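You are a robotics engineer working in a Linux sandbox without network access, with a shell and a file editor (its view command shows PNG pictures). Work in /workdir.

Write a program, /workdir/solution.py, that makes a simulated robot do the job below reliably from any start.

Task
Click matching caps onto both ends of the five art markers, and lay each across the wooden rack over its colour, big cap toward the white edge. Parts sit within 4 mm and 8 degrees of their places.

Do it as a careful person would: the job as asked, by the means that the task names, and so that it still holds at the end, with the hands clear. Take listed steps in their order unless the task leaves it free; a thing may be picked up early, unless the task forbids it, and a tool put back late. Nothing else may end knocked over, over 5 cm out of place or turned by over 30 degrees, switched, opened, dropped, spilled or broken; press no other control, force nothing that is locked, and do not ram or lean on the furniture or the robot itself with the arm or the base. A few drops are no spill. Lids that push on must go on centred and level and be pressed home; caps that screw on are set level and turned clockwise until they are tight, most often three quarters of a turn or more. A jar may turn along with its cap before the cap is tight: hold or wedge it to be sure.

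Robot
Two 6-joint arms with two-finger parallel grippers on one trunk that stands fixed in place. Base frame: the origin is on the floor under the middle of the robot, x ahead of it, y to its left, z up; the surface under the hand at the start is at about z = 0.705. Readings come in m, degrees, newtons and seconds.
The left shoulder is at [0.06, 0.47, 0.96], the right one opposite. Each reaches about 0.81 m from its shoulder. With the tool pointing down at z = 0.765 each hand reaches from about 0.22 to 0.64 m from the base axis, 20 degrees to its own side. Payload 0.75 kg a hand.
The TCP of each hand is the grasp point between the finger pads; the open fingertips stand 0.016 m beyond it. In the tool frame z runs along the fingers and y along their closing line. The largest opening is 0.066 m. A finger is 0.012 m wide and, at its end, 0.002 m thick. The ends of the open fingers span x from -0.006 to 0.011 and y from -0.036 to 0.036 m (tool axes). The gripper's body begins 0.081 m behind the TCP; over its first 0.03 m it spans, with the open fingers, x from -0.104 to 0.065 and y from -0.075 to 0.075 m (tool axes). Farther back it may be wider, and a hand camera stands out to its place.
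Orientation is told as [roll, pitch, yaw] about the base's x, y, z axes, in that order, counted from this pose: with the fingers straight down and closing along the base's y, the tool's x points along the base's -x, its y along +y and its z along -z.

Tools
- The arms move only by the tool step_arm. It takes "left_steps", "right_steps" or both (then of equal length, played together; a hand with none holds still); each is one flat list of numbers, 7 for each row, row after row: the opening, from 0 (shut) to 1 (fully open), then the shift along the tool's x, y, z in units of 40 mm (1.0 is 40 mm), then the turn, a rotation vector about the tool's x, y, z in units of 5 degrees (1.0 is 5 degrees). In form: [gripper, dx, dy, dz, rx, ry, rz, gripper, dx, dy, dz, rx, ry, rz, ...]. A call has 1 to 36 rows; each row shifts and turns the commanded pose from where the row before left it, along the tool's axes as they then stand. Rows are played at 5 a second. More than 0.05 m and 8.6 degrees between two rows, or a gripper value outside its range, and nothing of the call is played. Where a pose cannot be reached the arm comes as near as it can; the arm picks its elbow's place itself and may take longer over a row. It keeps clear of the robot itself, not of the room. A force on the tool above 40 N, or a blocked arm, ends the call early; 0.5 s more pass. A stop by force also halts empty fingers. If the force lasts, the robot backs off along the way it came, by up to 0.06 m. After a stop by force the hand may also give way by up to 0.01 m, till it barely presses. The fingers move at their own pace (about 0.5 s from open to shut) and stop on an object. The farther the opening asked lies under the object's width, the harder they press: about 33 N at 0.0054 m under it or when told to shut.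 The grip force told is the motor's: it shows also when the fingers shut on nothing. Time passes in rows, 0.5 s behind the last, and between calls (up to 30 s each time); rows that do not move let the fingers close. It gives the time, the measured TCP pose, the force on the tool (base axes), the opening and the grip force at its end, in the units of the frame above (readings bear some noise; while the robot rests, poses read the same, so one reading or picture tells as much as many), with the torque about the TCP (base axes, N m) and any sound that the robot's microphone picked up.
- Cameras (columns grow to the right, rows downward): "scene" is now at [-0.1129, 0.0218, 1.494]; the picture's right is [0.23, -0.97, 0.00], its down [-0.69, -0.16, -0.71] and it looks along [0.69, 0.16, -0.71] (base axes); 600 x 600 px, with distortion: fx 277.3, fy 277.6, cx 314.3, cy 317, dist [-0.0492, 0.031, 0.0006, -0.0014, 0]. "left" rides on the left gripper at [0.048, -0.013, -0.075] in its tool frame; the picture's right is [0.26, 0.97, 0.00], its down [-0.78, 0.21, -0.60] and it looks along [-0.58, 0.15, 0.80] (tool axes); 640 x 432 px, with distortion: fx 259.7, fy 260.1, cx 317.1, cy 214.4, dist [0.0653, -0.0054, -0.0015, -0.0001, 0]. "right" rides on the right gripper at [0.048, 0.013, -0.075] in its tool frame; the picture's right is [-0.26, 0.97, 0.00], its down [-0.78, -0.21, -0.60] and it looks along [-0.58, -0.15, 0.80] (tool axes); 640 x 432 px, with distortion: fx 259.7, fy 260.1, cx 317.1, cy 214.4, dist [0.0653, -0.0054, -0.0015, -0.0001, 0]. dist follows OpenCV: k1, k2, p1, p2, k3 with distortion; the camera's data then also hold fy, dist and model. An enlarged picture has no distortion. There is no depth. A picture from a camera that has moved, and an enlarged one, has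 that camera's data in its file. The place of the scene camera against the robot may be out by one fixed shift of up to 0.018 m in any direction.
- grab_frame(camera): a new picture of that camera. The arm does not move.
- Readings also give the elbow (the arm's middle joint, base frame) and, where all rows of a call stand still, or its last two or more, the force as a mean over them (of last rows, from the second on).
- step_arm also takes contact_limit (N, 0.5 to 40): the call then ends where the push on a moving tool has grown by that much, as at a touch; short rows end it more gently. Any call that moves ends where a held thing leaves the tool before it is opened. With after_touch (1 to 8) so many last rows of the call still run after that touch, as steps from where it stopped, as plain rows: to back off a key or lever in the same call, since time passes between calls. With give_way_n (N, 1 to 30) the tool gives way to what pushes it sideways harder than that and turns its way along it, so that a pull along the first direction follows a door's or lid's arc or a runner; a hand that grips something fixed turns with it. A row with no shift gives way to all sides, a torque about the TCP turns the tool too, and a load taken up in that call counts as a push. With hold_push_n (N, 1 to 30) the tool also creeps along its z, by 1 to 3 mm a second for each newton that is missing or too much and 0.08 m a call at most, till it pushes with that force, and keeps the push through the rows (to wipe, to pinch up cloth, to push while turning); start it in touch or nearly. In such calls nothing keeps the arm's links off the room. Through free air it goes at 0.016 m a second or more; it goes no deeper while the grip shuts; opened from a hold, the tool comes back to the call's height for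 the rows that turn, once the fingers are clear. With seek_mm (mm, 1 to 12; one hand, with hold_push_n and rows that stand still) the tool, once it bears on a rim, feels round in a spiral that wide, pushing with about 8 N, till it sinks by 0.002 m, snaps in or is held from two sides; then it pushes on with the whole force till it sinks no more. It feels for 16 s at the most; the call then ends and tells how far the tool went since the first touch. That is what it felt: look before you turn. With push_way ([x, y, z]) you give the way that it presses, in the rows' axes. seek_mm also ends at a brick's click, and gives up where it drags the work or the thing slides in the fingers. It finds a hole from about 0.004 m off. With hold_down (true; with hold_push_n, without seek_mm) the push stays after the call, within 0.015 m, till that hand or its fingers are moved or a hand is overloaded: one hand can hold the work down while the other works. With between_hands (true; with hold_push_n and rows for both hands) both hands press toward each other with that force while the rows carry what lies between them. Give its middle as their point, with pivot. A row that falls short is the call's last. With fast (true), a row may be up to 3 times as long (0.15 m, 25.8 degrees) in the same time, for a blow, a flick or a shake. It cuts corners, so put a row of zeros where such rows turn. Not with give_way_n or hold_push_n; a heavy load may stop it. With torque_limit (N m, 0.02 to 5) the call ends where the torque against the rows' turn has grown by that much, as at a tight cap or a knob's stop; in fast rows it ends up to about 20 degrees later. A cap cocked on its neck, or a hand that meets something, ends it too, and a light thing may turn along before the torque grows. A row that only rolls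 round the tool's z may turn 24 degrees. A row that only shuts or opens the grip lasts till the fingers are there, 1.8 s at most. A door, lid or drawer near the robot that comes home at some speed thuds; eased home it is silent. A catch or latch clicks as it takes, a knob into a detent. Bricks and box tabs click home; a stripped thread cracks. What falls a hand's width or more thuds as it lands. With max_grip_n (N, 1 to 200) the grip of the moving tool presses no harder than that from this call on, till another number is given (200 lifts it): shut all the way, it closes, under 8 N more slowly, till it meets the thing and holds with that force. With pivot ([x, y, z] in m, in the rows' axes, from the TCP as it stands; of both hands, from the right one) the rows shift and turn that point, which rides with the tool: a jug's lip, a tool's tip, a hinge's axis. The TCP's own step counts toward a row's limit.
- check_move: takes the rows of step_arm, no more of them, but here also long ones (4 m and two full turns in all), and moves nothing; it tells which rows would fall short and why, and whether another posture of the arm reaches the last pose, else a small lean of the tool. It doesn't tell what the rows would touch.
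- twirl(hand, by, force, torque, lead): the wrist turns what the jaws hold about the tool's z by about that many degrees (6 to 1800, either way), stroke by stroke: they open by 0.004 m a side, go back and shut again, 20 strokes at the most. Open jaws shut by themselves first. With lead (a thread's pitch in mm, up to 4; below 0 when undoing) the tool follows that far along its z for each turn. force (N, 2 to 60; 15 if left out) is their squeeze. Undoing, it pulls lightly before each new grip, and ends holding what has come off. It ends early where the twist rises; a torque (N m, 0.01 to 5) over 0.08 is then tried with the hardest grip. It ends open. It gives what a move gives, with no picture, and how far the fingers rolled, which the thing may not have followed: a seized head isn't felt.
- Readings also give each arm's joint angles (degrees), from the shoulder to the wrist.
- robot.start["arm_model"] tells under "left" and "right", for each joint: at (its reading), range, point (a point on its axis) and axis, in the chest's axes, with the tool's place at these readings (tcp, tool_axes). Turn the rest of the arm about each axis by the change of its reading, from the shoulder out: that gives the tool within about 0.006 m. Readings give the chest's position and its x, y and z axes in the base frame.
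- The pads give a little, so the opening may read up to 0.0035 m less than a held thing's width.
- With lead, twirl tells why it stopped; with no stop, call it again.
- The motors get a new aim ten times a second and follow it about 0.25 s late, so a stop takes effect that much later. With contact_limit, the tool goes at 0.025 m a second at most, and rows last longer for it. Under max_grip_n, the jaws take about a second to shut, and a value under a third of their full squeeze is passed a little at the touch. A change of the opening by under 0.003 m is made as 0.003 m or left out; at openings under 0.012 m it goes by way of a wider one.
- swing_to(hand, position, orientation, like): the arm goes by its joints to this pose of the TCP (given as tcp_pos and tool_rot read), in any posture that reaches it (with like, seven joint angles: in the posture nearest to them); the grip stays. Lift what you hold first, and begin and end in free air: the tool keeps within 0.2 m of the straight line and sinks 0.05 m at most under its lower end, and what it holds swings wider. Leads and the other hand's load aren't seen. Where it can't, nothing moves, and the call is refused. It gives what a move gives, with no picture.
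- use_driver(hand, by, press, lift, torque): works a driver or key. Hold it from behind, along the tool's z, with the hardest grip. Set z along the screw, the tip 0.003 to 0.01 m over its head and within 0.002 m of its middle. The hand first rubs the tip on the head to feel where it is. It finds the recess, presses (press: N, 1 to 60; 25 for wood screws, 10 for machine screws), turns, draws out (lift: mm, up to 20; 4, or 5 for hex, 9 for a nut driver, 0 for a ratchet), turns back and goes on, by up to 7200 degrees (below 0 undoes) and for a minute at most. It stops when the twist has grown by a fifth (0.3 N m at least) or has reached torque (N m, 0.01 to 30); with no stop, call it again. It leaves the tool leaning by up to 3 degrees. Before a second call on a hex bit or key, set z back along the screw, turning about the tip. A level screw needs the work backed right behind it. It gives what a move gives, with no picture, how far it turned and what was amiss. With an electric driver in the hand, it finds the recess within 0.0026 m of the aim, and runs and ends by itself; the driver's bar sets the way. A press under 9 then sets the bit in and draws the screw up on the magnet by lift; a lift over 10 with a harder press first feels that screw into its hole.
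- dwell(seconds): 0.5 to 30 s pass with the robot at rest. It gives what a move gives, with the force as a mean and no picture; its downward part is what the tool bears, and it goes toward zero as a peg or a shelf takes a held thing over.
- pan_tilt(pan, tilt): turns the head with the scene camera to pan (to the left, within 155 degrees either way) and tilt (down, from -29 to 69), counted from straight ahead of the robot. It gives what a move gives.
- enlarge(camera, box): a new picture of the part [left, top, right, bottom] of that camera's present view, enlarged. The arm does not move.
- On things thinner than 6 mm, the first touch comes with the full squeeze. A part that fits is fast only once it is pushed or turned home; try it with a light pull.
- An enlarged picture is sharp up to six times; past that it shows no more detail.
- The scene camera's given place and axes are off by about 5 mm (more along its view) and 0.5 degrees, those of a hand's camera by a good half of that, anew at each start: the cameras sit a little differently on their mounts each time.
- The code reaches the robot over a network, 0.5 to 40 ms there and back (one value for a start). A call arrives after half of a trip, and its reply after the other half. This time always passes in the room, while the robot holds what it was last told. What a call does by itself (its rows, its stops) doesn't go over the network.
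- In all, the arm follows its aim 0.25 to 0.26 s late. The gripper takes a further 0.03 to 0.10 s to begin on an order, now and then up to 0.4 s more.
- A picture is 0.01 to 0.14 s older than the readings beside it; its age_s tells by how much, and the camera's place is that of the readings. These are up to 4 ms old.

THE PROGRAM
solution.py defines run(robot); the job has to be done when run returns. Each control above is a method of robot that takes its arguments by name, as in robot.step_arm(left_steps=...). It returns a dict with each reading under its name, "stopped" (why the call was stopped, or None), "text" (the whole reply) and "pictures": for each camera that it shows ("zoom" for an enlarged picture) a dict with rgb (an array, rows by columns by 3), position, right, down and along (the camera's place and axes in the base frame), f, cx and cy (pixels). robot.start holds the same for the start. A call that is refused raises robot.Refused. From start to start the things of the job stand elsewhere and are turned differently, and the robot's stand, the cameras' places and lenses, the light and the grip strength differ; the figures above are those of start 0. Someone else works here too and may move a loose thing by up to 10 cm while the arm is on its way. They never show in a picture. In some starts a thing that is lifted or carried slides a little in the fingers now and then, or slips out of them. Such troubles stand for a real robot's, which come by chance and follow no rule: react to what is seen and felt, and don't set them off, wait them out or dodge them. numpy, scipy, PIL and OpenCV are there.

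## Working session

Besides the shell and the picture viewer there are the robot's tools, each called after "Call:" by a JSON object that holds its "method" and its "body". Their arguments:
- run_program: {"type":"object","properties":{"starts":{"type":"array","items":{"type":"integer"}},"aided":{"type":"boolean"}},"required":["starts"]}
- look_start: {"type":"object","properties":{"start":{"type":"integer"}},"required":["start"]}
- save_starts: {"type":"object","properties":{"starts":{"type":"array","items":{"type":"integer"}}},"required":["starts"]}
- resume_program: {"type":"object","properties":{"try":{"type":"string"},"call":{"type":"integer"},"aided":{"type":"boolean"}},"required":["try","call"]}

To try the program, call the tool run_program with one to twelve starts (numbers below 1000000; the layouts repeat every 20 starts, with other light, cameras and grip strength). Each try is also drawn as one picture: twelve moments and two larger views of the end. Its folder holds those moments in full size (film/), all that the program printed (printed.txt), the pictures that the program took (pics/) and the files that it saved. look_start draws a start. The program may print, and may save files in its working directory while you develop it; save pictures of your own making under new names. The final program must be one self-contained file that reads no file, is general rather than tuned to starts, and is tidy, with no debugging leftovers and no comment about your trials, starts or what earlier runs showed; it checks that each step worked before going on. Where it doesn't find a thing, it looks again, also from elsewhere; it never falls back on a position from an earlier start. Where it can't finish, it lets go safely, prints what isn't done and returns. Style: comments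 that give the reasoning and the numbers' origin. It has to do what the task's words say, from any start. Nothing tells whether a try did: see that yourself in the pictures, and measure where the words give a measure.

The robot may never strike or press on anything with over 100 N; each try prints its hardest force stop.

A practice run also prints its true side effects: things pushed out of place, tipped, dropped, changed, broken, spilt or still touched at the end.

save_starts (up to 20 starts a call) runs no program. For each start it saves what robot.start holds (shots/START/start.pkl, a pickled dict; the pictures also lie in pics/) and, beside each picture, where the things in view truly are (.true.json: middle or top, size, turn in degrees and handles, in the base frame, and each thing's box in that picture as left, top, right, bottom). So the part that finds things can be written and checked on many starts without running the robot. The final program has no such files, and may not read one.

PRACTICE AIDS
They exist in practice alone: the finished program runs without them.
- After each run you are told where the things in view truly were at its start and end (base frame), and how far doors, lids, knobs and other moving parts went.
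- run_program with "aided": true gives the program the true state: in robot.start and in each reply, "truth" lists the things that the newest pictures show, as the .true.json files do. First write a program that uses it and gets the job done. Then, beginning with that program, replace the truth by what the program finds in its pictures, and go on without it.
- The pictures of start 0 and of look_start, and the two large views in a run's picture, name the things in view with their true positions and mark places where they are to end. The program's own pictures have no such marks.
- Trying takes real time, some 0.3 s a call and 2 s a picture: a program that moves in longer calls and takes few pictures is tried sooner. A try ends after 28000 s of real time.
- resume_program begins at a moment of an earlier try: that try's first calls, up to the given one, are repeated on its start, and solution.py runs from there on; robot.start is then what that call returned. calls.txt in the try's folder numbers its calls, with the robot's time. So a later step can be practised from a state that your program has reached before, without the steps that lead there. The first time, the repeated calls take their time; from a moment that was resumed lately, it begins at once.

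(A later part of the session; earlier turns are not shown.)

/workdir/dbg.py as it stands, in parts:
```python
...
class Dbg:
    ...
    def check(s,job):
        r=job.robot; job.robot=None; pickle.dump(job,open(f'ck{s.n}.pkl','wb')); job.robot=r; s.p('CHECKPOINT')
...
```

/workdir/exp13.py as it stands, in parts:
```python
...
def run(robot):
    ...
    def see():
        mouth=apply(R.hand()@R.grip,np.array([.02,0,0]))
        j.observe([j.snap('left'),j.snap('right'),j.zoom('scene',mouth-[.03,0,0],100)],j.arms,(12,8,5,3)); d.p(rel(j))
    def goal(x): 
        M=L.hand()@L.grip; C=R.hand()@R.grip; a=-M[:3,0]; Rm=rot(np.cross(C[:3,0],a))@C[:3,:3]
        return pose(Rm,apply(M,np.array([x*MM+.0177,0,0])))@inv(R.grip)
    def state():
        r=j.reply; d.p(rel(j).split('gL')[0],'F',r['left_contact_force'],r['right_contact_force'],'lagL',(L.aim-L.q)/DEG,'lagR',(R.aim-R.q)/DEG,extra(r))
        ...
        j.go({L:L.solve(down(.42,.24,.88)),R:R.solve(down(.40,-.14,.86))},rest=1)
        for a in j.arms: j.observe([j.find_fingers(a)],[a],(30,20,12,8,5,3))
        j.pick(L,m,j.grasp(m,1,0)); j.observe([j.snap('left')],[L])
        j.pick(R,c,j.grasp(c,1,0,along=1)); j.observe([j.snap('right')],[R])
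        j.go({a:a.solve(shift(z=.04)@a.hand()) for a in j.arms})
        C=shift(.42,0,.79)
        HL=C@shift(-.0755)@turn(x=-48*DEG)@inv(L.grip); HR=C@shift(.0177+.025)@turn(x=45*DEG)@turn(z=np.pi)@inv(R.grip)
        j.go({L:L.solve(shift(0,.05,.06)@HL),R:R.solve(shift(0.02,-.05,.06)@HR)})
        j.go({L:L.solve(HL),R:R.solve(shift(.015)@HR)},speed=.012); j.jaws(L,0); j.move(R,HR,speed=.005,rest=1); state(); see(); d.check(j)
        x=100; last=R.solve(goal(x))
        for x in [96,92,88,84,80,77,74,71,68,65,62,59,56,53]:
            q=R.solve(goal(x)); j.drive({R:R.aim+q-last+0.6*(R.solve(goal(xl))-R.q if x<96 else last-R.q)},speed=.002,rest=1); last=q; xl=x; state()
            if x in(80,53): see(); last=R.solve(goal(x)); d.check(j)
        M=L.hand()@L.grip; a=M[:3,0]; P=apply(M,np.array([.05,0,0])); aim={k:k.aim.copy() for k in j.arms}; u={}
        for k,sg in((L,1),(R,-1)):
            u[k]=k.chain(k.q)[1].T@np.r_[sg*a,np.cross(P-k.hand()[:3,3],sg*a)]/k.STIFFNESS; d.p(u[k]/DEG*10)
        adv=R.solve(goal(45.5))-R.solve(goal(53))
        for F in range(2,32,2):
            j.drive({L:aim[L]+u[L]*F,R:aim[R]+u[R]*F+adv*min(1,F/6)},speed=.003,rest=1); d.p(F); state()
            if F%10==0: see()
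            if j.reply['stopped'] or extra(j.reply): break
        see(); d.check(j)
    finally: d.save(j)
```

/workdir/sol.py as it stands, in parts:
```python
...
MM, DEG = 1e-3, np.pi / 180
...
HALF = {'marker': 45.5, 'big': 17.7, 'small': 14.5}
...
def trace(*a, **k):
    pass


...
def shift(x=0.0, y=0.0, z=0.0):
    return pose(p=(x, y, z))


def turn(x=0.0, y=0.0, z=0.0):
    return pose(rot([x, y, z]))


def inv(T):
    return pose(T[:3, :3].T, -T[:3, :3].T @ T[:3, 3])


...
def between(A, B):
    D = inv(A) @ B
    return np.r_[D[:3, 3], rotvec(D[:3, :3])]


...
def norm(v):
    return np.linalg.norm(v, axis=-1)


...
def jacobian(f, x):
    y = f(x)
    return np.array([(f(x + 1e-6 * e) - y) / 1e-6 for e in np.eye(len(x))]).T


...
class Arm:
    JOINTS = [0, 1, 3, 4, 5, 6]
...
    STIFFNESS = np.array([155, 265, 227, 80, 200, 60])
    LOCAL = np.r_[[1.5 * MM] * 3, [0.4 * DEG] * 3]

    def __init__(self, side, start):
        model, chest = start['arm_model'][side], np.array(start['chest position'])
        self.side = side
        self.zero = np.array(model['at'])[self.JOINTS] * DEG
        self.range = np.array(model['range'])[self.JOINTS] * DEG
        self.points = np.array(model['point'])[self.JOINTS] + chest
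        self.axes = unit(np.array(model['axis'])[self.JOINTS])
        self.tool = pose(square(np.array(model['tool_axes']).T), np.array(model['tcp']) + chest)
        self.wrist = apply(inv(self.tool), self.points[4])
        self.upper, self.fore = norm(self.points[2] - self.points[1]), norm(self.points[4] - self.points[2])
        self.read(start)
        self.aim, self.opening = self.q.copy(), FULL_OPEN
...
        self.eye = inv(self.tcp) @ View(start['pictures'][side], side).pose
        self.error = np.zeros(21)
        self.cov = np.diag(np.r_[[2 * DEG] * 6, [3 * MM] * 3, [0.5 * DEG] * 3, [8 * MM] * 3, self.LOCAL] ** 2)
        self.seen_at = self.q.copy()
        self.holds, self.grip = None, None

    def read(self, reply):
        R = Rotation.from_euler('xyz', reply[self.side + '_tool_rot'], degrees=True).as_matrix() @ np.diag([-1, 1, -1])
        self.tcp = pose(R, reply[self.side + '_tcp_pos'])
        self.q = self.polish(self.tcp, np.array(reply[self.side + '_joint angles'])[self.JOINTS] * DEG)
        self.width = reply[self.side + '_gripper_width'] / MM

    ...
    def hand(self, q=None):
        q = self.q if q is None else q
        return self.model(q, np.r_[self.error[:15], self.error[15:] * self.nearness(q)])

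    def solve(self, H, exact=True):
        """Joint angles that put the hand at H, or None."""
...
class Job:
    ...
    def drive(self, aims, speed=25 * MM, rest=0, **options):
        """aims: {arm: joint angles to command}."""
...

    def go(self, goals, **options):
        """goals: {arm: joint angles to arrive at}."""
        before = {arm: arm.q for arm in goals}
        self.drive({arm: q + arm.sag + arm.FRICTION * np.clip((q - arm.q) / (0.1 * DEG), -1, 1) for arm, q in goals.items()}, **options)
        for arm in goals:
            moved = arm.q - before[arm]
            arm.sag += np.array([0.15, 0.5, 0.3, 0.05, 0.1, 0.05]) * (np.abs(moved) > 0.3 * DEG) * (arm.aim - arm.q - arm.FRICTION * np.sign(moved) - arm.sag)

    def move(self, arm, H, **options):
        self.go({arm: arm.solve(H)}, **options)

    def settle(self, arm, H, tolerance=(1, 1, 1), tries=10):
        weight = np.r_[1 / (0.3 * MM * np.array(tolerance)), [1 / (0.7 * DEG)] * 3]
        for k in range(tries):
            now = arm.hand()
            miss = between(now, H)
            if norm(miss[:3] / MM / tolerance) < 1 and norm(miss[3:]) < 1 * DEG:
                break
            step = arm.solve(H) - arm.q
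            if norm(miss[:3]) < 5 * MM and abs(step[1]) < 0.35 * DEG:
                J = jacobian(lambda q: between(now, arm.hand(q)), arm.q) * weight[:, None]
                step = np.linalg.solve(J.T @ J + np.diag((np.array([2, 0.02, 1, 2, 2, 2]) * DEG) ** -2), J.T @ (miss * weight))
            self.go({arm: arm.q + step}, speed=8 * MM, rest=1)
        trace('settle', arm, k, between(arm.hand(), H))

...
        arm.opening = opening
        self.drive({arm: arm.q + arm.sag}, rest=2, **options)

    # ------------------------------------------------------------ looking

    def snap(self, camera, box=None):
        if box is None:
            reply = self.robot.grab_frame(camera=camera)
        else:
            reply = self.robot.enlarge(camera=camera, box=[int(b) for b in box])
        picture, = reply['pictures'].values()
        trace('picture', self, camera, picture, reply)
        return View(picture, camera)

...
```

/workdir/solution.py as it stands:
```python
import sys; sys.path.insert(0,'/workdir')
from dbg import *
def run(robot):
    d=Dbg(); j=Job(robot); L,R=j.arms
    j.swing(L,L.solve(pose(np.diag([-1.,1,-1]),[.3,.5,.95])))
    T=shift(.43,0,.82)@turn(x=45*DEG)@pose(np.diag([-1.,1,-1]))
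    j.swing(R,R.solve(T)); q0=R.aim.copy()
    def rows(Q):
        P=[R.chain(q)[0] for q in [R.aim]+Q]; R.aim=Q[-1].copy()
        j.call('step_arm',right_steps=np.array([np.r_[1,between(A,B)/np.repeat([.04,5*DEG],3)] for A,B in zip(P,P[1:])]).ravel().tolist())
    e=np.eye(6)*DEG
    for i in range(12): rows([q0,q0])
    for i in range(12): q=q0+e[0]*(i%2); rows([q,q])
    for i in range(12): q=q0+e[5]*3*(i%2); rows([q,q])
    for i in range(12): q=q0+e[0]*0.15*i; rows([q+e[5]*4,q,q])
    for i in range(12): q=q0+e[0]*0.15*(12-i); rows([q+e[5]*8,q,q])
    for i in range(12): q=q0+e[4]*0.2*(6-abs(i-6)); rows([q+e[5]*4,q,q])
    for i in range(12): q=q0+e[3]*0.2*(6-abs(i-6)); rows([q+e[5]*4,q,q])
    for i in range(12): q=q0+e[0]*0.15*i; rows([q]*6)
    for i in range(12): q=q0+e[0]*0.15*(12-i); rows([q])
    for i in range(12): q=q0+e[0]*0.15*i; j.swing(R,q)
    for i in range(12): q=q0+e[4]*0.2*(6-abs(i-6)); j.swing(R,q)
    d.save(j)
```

View /workdir/m.png

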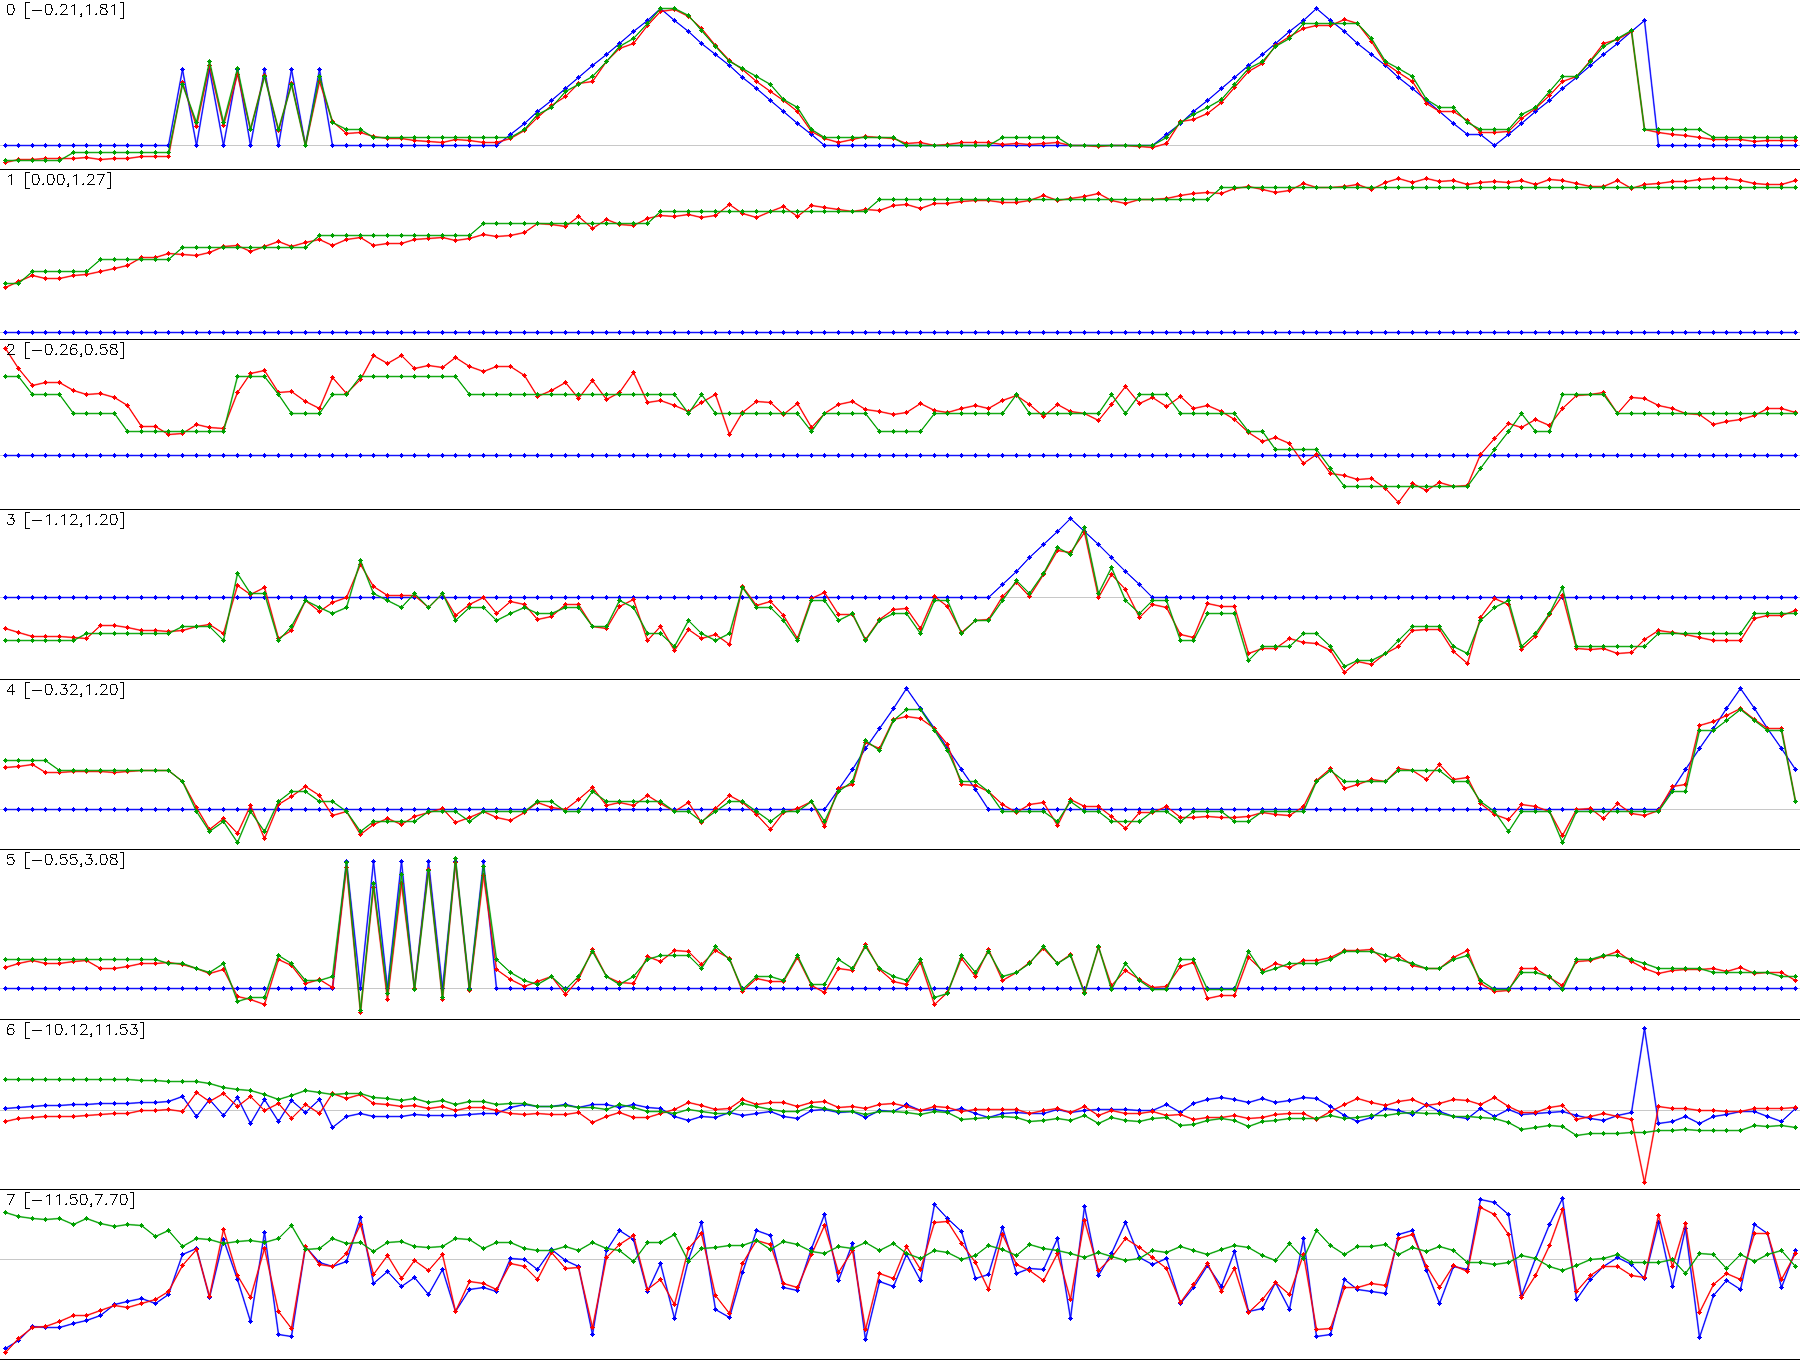

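```bash
cd /workdir; python3 - <<'E'
s=open('sol.py').read()
a=s.index("    def go(self, goals"); b=s.index("    # ------------------------------------------------------------ looking")
s=s[:a]+'''    def go(self, goals, **options):
        """goals: {arm: joint angles to arrive at}."""
        way = {arm: np.clip((q - arm.q) / (0.12 * DEG), -1, 1) for arm, q in goals.items()}
        self.drive({arm: q + arm.sag + arm.slack * way[arm] for arm, q in goals.items()}, **options)
        for arm, q in goals.items():
            short = np.clip(q - arm.q, -DEG, DEG)
            arm.sag += arm.LEARN * short
            arm.slack = np.clip(arm.slack + arm.LEARN / 2 * short * way[arm], arm.SLACK / 2, arm.SLACK * 1.4)

    def move(self, arm, H, **options):
        self.go({arm: arm.solve(H)}, **options)

    def correct(self, arms, miss):
        """One small step of the arms that takes the weighted miss(joint angles) toward zero."""
        q = np.concatenate([arm.q for arm in arms])
        ease, step = np.tile(Arm.EASE, len(arms)), np.zeros(len(q))
        J = jacobian(lambda x: miss(*x.reshape(-1, 6)), q)
        for _ in range(2):
            step -= np.linalg.solve(J.T @ J + np.diag(ease ** -2), J.T @ miss(*(q + step).reshape(-1, 6)))
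        self.go(dict(zip(arms, (q + step).reshape(-1, 6))), speed=4 * MM, rest=1)

    def settle(self, arm, H, tolerance=(1, 1, 1), tries=10):
        scale = np.r_[0.2 * MM * np.array(tolerance), [0.6 * DEG] * 3]
        for k in range(tries):
            miss = between(H, arm.hand())
            if norm(miss[:3] / MM / tolerance) < 1 and norm(miss[3:]) < 1.5 * DEG:
                break
            q = arm.solve(H)
            if abs(q[1] - arm.q[1]) > 0.6 * DEG:
                self.go({arm: q}, speed=8 * MM, rest=1)
            else:
                self.correct([arm], lambda q: between(H, arm.hand(q)) / scale)
        trace('settle', arm, k, between(H, arm.hand()))

    def jaws(self, arm, opening, **options):
        arm.opening = opening
        self.drive({arm: arm.aim}, rest=2, **options)

'''+s[b:]
s=s.replace("    FRICTION = np.array([0.12, 1.2, 0.35, 0.1, 0.25, 0.1]) * DEG","    SLACK = np.array([0.1, 1.2, 0.3, 0.05, 0.15, 0.05]) * DEG\n    LEARN = np.array([0.25, 0.5, 0.35, 0.3, 0.3, 0.3])\n    EASE = np.array([3, 0.001, 0.7, 1.5, 1.5, 1.5]) * DEG")
s=s.replace("self.sag = np.array([0, -1.3, -0.5, 0, 0, 0]) * DEG","self.sag, self.slack = np.array([0, -1.1, -0.3, 0, 0, 0]) * DEG, self.SLACK.copy()")
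s+='''
    # ------------------------------------------------------------ capping

    def offset(self, left=None, right=None):
        """The cap's mouth against the marker's end: gap to home, two shifts and two tilts."""
        kind = self.right.holds.kind
        seat = self.left.hand(left) @ self.left.grip @ turn(z=(kind == 'small') * np.pi) @ shift(HALF['marker'] * MM)
        mouth = inv(seat) @ self.right.hand(right) @ self.right.grip @ shift(HALF[kind] * MM)
        return np.r_[mouth[:3, 3], -mouth[1:3, 0]]

    def advance(self, gap):
        scale = np.array([0.3 * MM, 0.1 * MM, 0.1 * MM, 0.2 * DEG, 0.2 * DEG])
        self.correct(self.arms, lambda left, right: (self.offset(left, right) - [gap, 0, 0, 0, 0]) / scale)
'''
open('sol.py','w').write(s)
s=open('exp13.py').read()
a=s.index("        j.go({L:L.solve(HL),R:R.solve(shift(.015)"); b=s.index("        M=L.hand()@L.grip; a=M[:3,0]; P=")
s=s[:a]+'''        j.go({L:L.solve(HL),R:R.solve(HR)},speed=.012); state(); j.settle(L,HL,(4,4,4)); j.settle(R,HR,(4,4,4)); state(); d.check(j)
        for g in [50,45,40,36]: j.advance(g*MM); state()
        see(); d.check(j)
        for g in [35,32,29,26,23,20,17,14,11]:
            j.advance(g*MM); state()
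            if g in(26,11): see(); d.check(j)
'''+s[b:]
s=s.replace("        adv=R.solve(goal(45.5))-R.solve(goal(53))\n","").replace("+adv*min(1,F/6)","")
open('solution.py','w').write(s)
E
```

```text
(no output)
```

Call:
{"method": "run_program", "body": {"starts": [0], "aided": true}}

```text
start 0: the program ran to its end; ended at 73 s after 65 calls; force stops 0; side effects: art red is still touched; art red/cap is still touched; picture: runs/015_start0/film.png
truly, at the start (base frame, m): wooden marker rack middle [0.455, 0.094, 0.726], turned 7.0 degrees; red art marker middle [0.472, 0.295, 0.721], turned 92.0 degrees; yellow art marker middle [0.381, 0.29, 0.721], turned 101.0 degrees; green art marker middle [0.32, 0.275, 0.721], turned 93.0 degrees; blue art marker middle [0.529, 0.28, 0.721], turned 99.0 degrees; purple art marker middle [0.427, 0.27, 0.721], turned 97.0 degrees; big red art marker cap middle [0.42, -0.083, 0.722], turned 101.0 degrees; small red art marker cap middle [0.36, -0.191, 0.721], turned 105.0 degrees; big yellow art marker cap middle [0.314, -0.088, 0.722], turned 90.0 degrees; small yellow art marker cap middle [0.518, -0.195, 0.721], turned 82.0 degrees; big green art marker cap middle [0.523, -0.088, 0.722], turned 105.0 degrees; small green art marker cap middle [0.417, -0.2, 0.721], turned 86.0 degrees; big blue art marker cap middle [0.372, -0.102, 0.722], turned 111.0 degrees; small blue art marker cap middle [0.463, -0.185, 0.721], turned 100.0 degrees; big purple art marker cap middle [0.465, -0.098, 0.722], turned 86.0 degrees; small purple art marker cap middle [0.316, -0.197, 0.721], turned 90.0 degrees
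truly, at the end (base frame, m): wooden marker rack middle [0.455, 0.094, 0.726], turned 7.0 degrees; red art marker middle [0.388, 0.014, 0.788], turned -88.0 degrees; yellow art marker middle [0.381, 0.29, 0.721], turned 100.0 degrees; green art marker middle [0.32, 0.275, 0.721], turned 92.0 degrees; blue art marker middle [0.529, 0.28, 0.721], turned 98.0 degrees; purple art marker middle [0.427, 0.27, 0.721], turned 96.0 degrees; big red art marker cap middle [0.436, 0.016, 0.789], turned 91.0 degrees; small red art marker cap middle [0.36, -0.191, 0.721], turned 10.0 degrees; big yellow art marker cap middle [0.314, -0.088, 0.723], turned -5.0 degrees; small yellow art marker cap middle [0.518, -0.195, 0.721], turned -17.0 degrees; small green art marker cap middle [0.417, -0.2, 0.721], turned -20.0 degrees; big blue art marker cap middle [0.372, -0.102, 0.723], turned 15.0 degrees; small blue art marker cap middle [0.463, -0.185, 0.721], turned 1.0 degrees; big purple art marker cap middle [0.465, -0.098, 0.723], turned -9.0 degrees; small purple art marker cap middle [0.316, -0.197, 0.721], turned -12.0 degrees; grey craft board middle [0.42, 0.08, 0.709], turned -90.0 degrees
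```

```bash
cd /workdir; cat runs/015*/out.txt | cut -c1-240
```

```text
[6] obs left [ 4.48 -0.55 -4.55  4.08  1.16 -2.6 ] sd [0.95 0.48 0.29] hits 798 1098
[7] obs right [ 0.29 -1.08 -0.89  0.95  0.84 -1.58] sd [1.02 0.7  0.52] hits 589 675
[10] obs left [-0.74 -1.34  3.15 -0.44  0.01  0.02] sd [0.69 0.53 0.23] hits 412 672
[12] settle left 1 [-0.52  1.01  0.26] [-0.27 -0.06 -0.1 ]
[15] obs left [ 0.06 -0.36 -0.54  0.03  0.1  -0.02] sd [0.57 0.5  0.29] <red marker> [ 0.65  0.06 -1.33  0.12  0.09] l94/157 hits 522 735
[18] obs right [-0.14  0.82  1.54 -0.06  0.01 -0.19] sd [0.46 0.51 0.28] hits 349 695
[21] settle right 2 [ 1.02  0.21 -0.09] [-0.01 -0.05  0.04]
[24] obs right [ 0.38  0.05  0.24  0.17 -0.05 -0.1 ] sd [0.48 0.49 0.28] <big red cap> [-0.5  -0.01 -0.73  2.35  0.61] r53/75 hits 353 694
[27] x 100.3 lat [ 1.74 -5.54] ang [ 0.15 -0.29]  F [-5.9, 9.4, 6.1] [-12.9, -11.1, 6.0] lagL [ 0.38 -0.22 -0.81 -0.17 -0.21  0.6 ] lagR [ 0.04 -0.63 -0.22  0.49 -0.31 -0.37] []
[28] settle left 1 [ 0.42 -1.24  0.94] [-0.24 -0.71 -0.17]
[28] settle right 0 [-1.77  1.35 -0.38] [-0.03 -0.13 -0.17]
[28] x 101.9 lat [ 3.62 -1.8 ] ang [ 0.88 -0.26]  F [-5.9, 5.6, 1.1] [-11.6, -11.0, 5.6] lagL [ 0.12 -1.09 -0.63  0.65  0.17 -0.51] lagR [ 0.03 -0.7  -0.02  0.63 -0.36 -0.56] []
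[28] CHECKPOINT
[29] x 97.9 lat [0.46 0.44] ang [-0.32 -0.06]  F [-4.9, 7.2, 1.3] [4.8, 3.7, -2.8] lagL [-0.28 -1.01 -0.59  0.47 -0.02 -0.43] lagR [ 0.06 -1.84  0.49  0.92 -0.22 -1.11] []
[30] x 91.0 lat [1.04 0.82] ang [-0.12  0.01]  F [-0.5, -0.8, -0.5] [1.8, 0.0, -2.6] lagL [-0.2  -1.08 -0.16  0.17  0.15  0.11] lagR [-0.01 -1.82  0.03  0.26  0.21 -0.55] []
[31] x 85.7 lat [-0.47 -0.38] ang [ 0.23 -0.05]  F [-1.7, 0.7, -0.2] [2.1, 0.0, -2.1] lagL [-0.23 -1.01 -0.27  0.64  0.13 -0.63] lagR [-0.01 -1.82  0.04  0.72 -0.02 -0.73] []
[32] x 82.8 lat [0.12 0.85] ang [0.16 0.02]  F [-0.6, 0.5, 0.3] [10.0, 7.3, -4.0] lagL [-0.28 -1.05 -0.3   0.44 -0.05 -0.22] lagR [ 0.02 -1.84  0.02  0.62  0.09 -0.49] []
[35] obs left [ 2.21 -0.46  1.16  0.04  0.53 -0.1 ] sd [0.29 0.31 0.39] right [-1.04  0.96 -1.69 -0.39 -0.02  0.3 ] sd [0.27 0.19 0.14] <red marker> [ 0.02  0.07  0.02 -0.22 -0.11] l88/158 r5/41 s113/188 <big red cap> [-0.93  0.21  1.5  -2.
[35] x 82.4 lat [2.26 0.72] ang [-0.56 -3.04] gL [3.18 0.12 8.4 ] gR [ 0.12  0.18 10.01] pitch 0.1 0.5
[35] CHECKPOINT
[36] x 78.7 lat [-3.41  0.08] ang [-0.14 -0.12]  F [3.3, -3.5, -1.3] [3.2, 2.9, -4.4] lagL [ 0.06 -1.01 -0.09  0.14 -0.1  -0.2 ] lagR [-0.24 -1.81 -0.15  0.58  0.42 -0.62] []
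[37] x 77.0 lat [-0.52 -1.89] ang [-0.22 -0.2 ]  F [6.3, -5.8, -2.5] [-0.7, -0.7, -2.7] lagL [ 0.06 -1.04 -0.33 -0.15 -0.    0.14] lagR [-0.02 -1.77 -0.67  0.24  0.22 -0.36] []
[38] x 75.9 lat [ 1.19 -1.09] ang [-0.15 -0.13]  F [-0.7, 1.4, 0.0] [9.9, 8.4, -2.9] lagL [-0.03 -1.07 -0.66  0.05  0.09  0.06] lagR [ 0.09 -1.79 -0.04  0.05 -0.02 -0.34] []
[39] x 73.9 lat [-0.4  -0.98] ang [-0.01 -0.28]  F [-1.0, -0.5, -2.2] [4.2, 3.6, -4.2] lagL [-0.32 -1.   -0.9  -0.23  0.28  0.1 ] lagR [ 0.11 -1.8   0.14  0.77  0.05 -0.87] []
[42] obs left [-0.42  0.7  -0.82  0.26  0.16 -0.2 ] sd [0.16 0.18 0.25] right [-0.82 -0.13  0.25 -0.12  0.2   0.18] sd [0.15 0.14 0.16] <red marker> [-0.04  0.01  0.19 -0.32  0.04] l87/158 r24/57 s108/188 <big red cap> [ 0.16 -0.23  0.23 -1
[42] x 75.0 lat [-1.26  0.19] ang [ 0.49 -1.41] gL [3.15 0.13 8.59] gR [ 0.28 -0.03 10.19] pitch 0.4 1.6
[42] CHECKPOINT
[43] x 67.3 lat [-1.03  1.1 ] ang [-0.    0.23]  F [1.7, -1.4, 1.1] [-5.1, -5.2, -1.7] lagL [-0.12 -1.04 -0.16 -0.03 -0.32 -0.07] lagR [ 0.14 -1.76 -0.15  0.85 -0.   -0.77] []
[44] x 66.2 lat [0.66 0.47] ang [-0.23  0.15]  F [0.9, -1.5, -0.6] [-8.3, -7.0, -0.6] lagL [-0.18 -0.98 -0.24 -0.18 -0.01  0.49] lagR [ 0.12 -1.75 -0.38  0.46  0.02 -0.69] []
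[45] x 64.3 lat [ 0.49 -0.3 ] ang [0.48 0.01]  F [-2.9, 0.7, 0.4] [-1.2, -2.9, -1.9] lagL [-0.21 -1.03 -0.33  0.51  0.02 -0.31] lagR [ 0.2  -1.81 -0.02  0.46 -0.1  -0.37] []
[46] x 61.8 lat [ 0.75 -0.07] ang [0.49 0.01]  F [-6.7, 5.8, 1.5] [3.6, 3.3, -2.5] lagL [-0.3  -1.05 -0.49  0.76 -0.24 -0.52] lagR [ 0.27 -1.74 -0.02  0.29  0.02  0.05] []
[47] x 59.5 lat [0.2  0.42] ang [-0.  -0.2]  F [-6.2, 5.4, 1.8] [-0.1, -1.5, -2.3] lagL [-0.38 -1.02 -0.61  0.1  -0.34 -0.1 ] lagR [ 0.3  -1.75  0.03  0.53  0.08 -0.47] []
[50] obs left [-0.15 -0.01 -0.16  0.06  0.08 -0.  ] sd [0.15 0.17 0.23] right [-0.01  0.12  0.41 -0.    0.04  0.03] sd [0.15 0.15 0.23] <red marker> [-0.03  0.03  0.06 -0.03  0.04] l88/158 r32/83 s99/188 <big red cap> [ 0.66  0.01 -1.1   1.
[50] x 59.1 lat [ 0.2  -0.57] ang [-0.1   1.07] gL [3.12 0.17 8.65] gR [ 0.95 -0.02  9.14] pitch 0.4 0.4
[50] CHECKPOINT
[50] [-1.72 -0.29 -0.66  0.33 -0.54  0.  ]
[50] [ 1.77  0.31  0.64 -0.07  0.6   0.  ]
[51] 2
[51] x 57.1 lat [ 0.81 -0.1 ] ang [-0.11  1.34]  F [-7.2, 4.9, 1.8] [9.5, 5.4, -2.2] lagL [-0.67 -1.09 -0.61  0.48 -0.15 -0.11] lagR [ 0.55 -1.73  0.3   0.44  0.22 -0.25] []
[52] 4
[52] x 45.7 lat [0.18 0.44] ang [-0.59  1.55]  F [-5.7, 2.8, -0.4] [7.2, 3.1, -1.1] lagL [-0.52 -1.11 -0.65  0.39 -0.13 -0.25] lagR [ 0.36 -1.62  0.25  0.5   0.01 -0.55] []
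[53] 6
[53] x 45.6 lat [0.13 0.38] ang [-0.66  1.62]  F [-10.2, 3.5, -0.2] [6.1, 0.9, -1.3] lagL [-0.82 -1.16 -0.73  0.75 -0.23 -0.36] lagR [ 0.71 -1.56  0.41  0.51  0.19 -0.66] []
[54] 8
[54] x 45.6 lat [-0.15  1.16] ang [-0.93  1.05]  F [-7.7, 0.7, 0.4] [6.5, 0.7, 0.0] lagL [-1.16 -1.19 -0.89 -0.05 -0.33 -0.11] lagR [ 1.12 -1.52  0.58  0.35  0.32 -0.58] []
[55] 10
[55] x 45.7 lat [-0.1   1.11] ang [-0.79  1.2 ]  F [-7.2, -1.0, 0.8] [12.5, 2.7, -1.2] lagL [-1.49 -1.28 -0.94  0.41 -0.53 -0.32] lagR [ 1.45 -1.44  0.69  0.5   0.46 -0.73] []
[58] obs left [-0.09 -0.17 -0.01  0.01  0.09 -0.05] sd [0.15 0.17 0.23] right [-0.3  -0.07 -0.15 -0.03  0.    0.04] sd [0.15 0.15 0.24] <red marker> [-0.06  0.01  0.1  -0.22 -0.26] l80/158 r32/92 s91/188 <big red cap> [-0.21  0.02  0.05  0.
[58] x 46.3 lat [0.02 0.36] ang [-0.5   1.82] gL [3.07 0.18 8.75] gR [0.72 0.01 9.21] pitch 0.7 -0.5
[59] 12
[59] x 46.3 lat [-0.15  0.41] ang [-0.22  2.13]  F [-17.7, 5.4, 1.1] [5.1, -3.9, 0.9] lagL [-1.77 -1.35 -0.92  1.33 -0.86 -0.81] lagR [ 1.75 -1.35  0.82  0.86  0.61 -1.08] []
[60] 14
[60] x 46.1 lat [-0.16  0.35] ang [-0.42  1.62]  F [-18.3, 4.2, -0.1] [20.5, 5.9, -1.7] lagL [-2.04 -1.41 -1.04  1.12 -0.88 -0.73] lagR [ 2.1  -1.27  0.96  0.68  1.   -0.97] []
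[61] 16
[61] x 46.2 lat [-0.    0.65] ang [-0.63  1.4 ]  F [-13.2, 1.0, 1.6] [15.9, 2.0, -1.2] lagL [-2.39 -1.48 -1.17  0.68 -0.95 -0.43] lagR [ 2.49 -1.21  1.1   0.52  1.15 -0.9 ] []
[62] SOUND heard snap
[62] 18
[62] x 45.0 lat [-0.45  0.45] ang [-0.92  1.54]  F [-17.2, 1.8, 0.6] [17.5, 2.1, -0.7] lagL [-2.65 -1.56 -1.3   0.69 -1.04 -0.24] lagR [ 2.86 -1.17  1.12  0.2   1.24 -0.79] ['heard: snap']
[65] obs left [-0.15  0.09 -0.07 -0.03  0.01 -0.11] sd [0.15 0.16 0.22] right [ 0.01 -0.23 -0.14  0.02  0.02  0.01] sd [0.15 0.15 0.24] <red marker> [-0.15  0.02  0.16 -0.8  -0.46] l81/158 r27/93 s97/188 <big red cap> [ 0.31  0.09 -0.31 -0.
[65] x 45.0 lat [ 0.09 -0.32] ang [0.11 1.  ] gL [2.94 0.19 8.92] gR [1.03 0.11 8.9 ] pitch 1.5 -0.5
[65] CHECKPOINT
```

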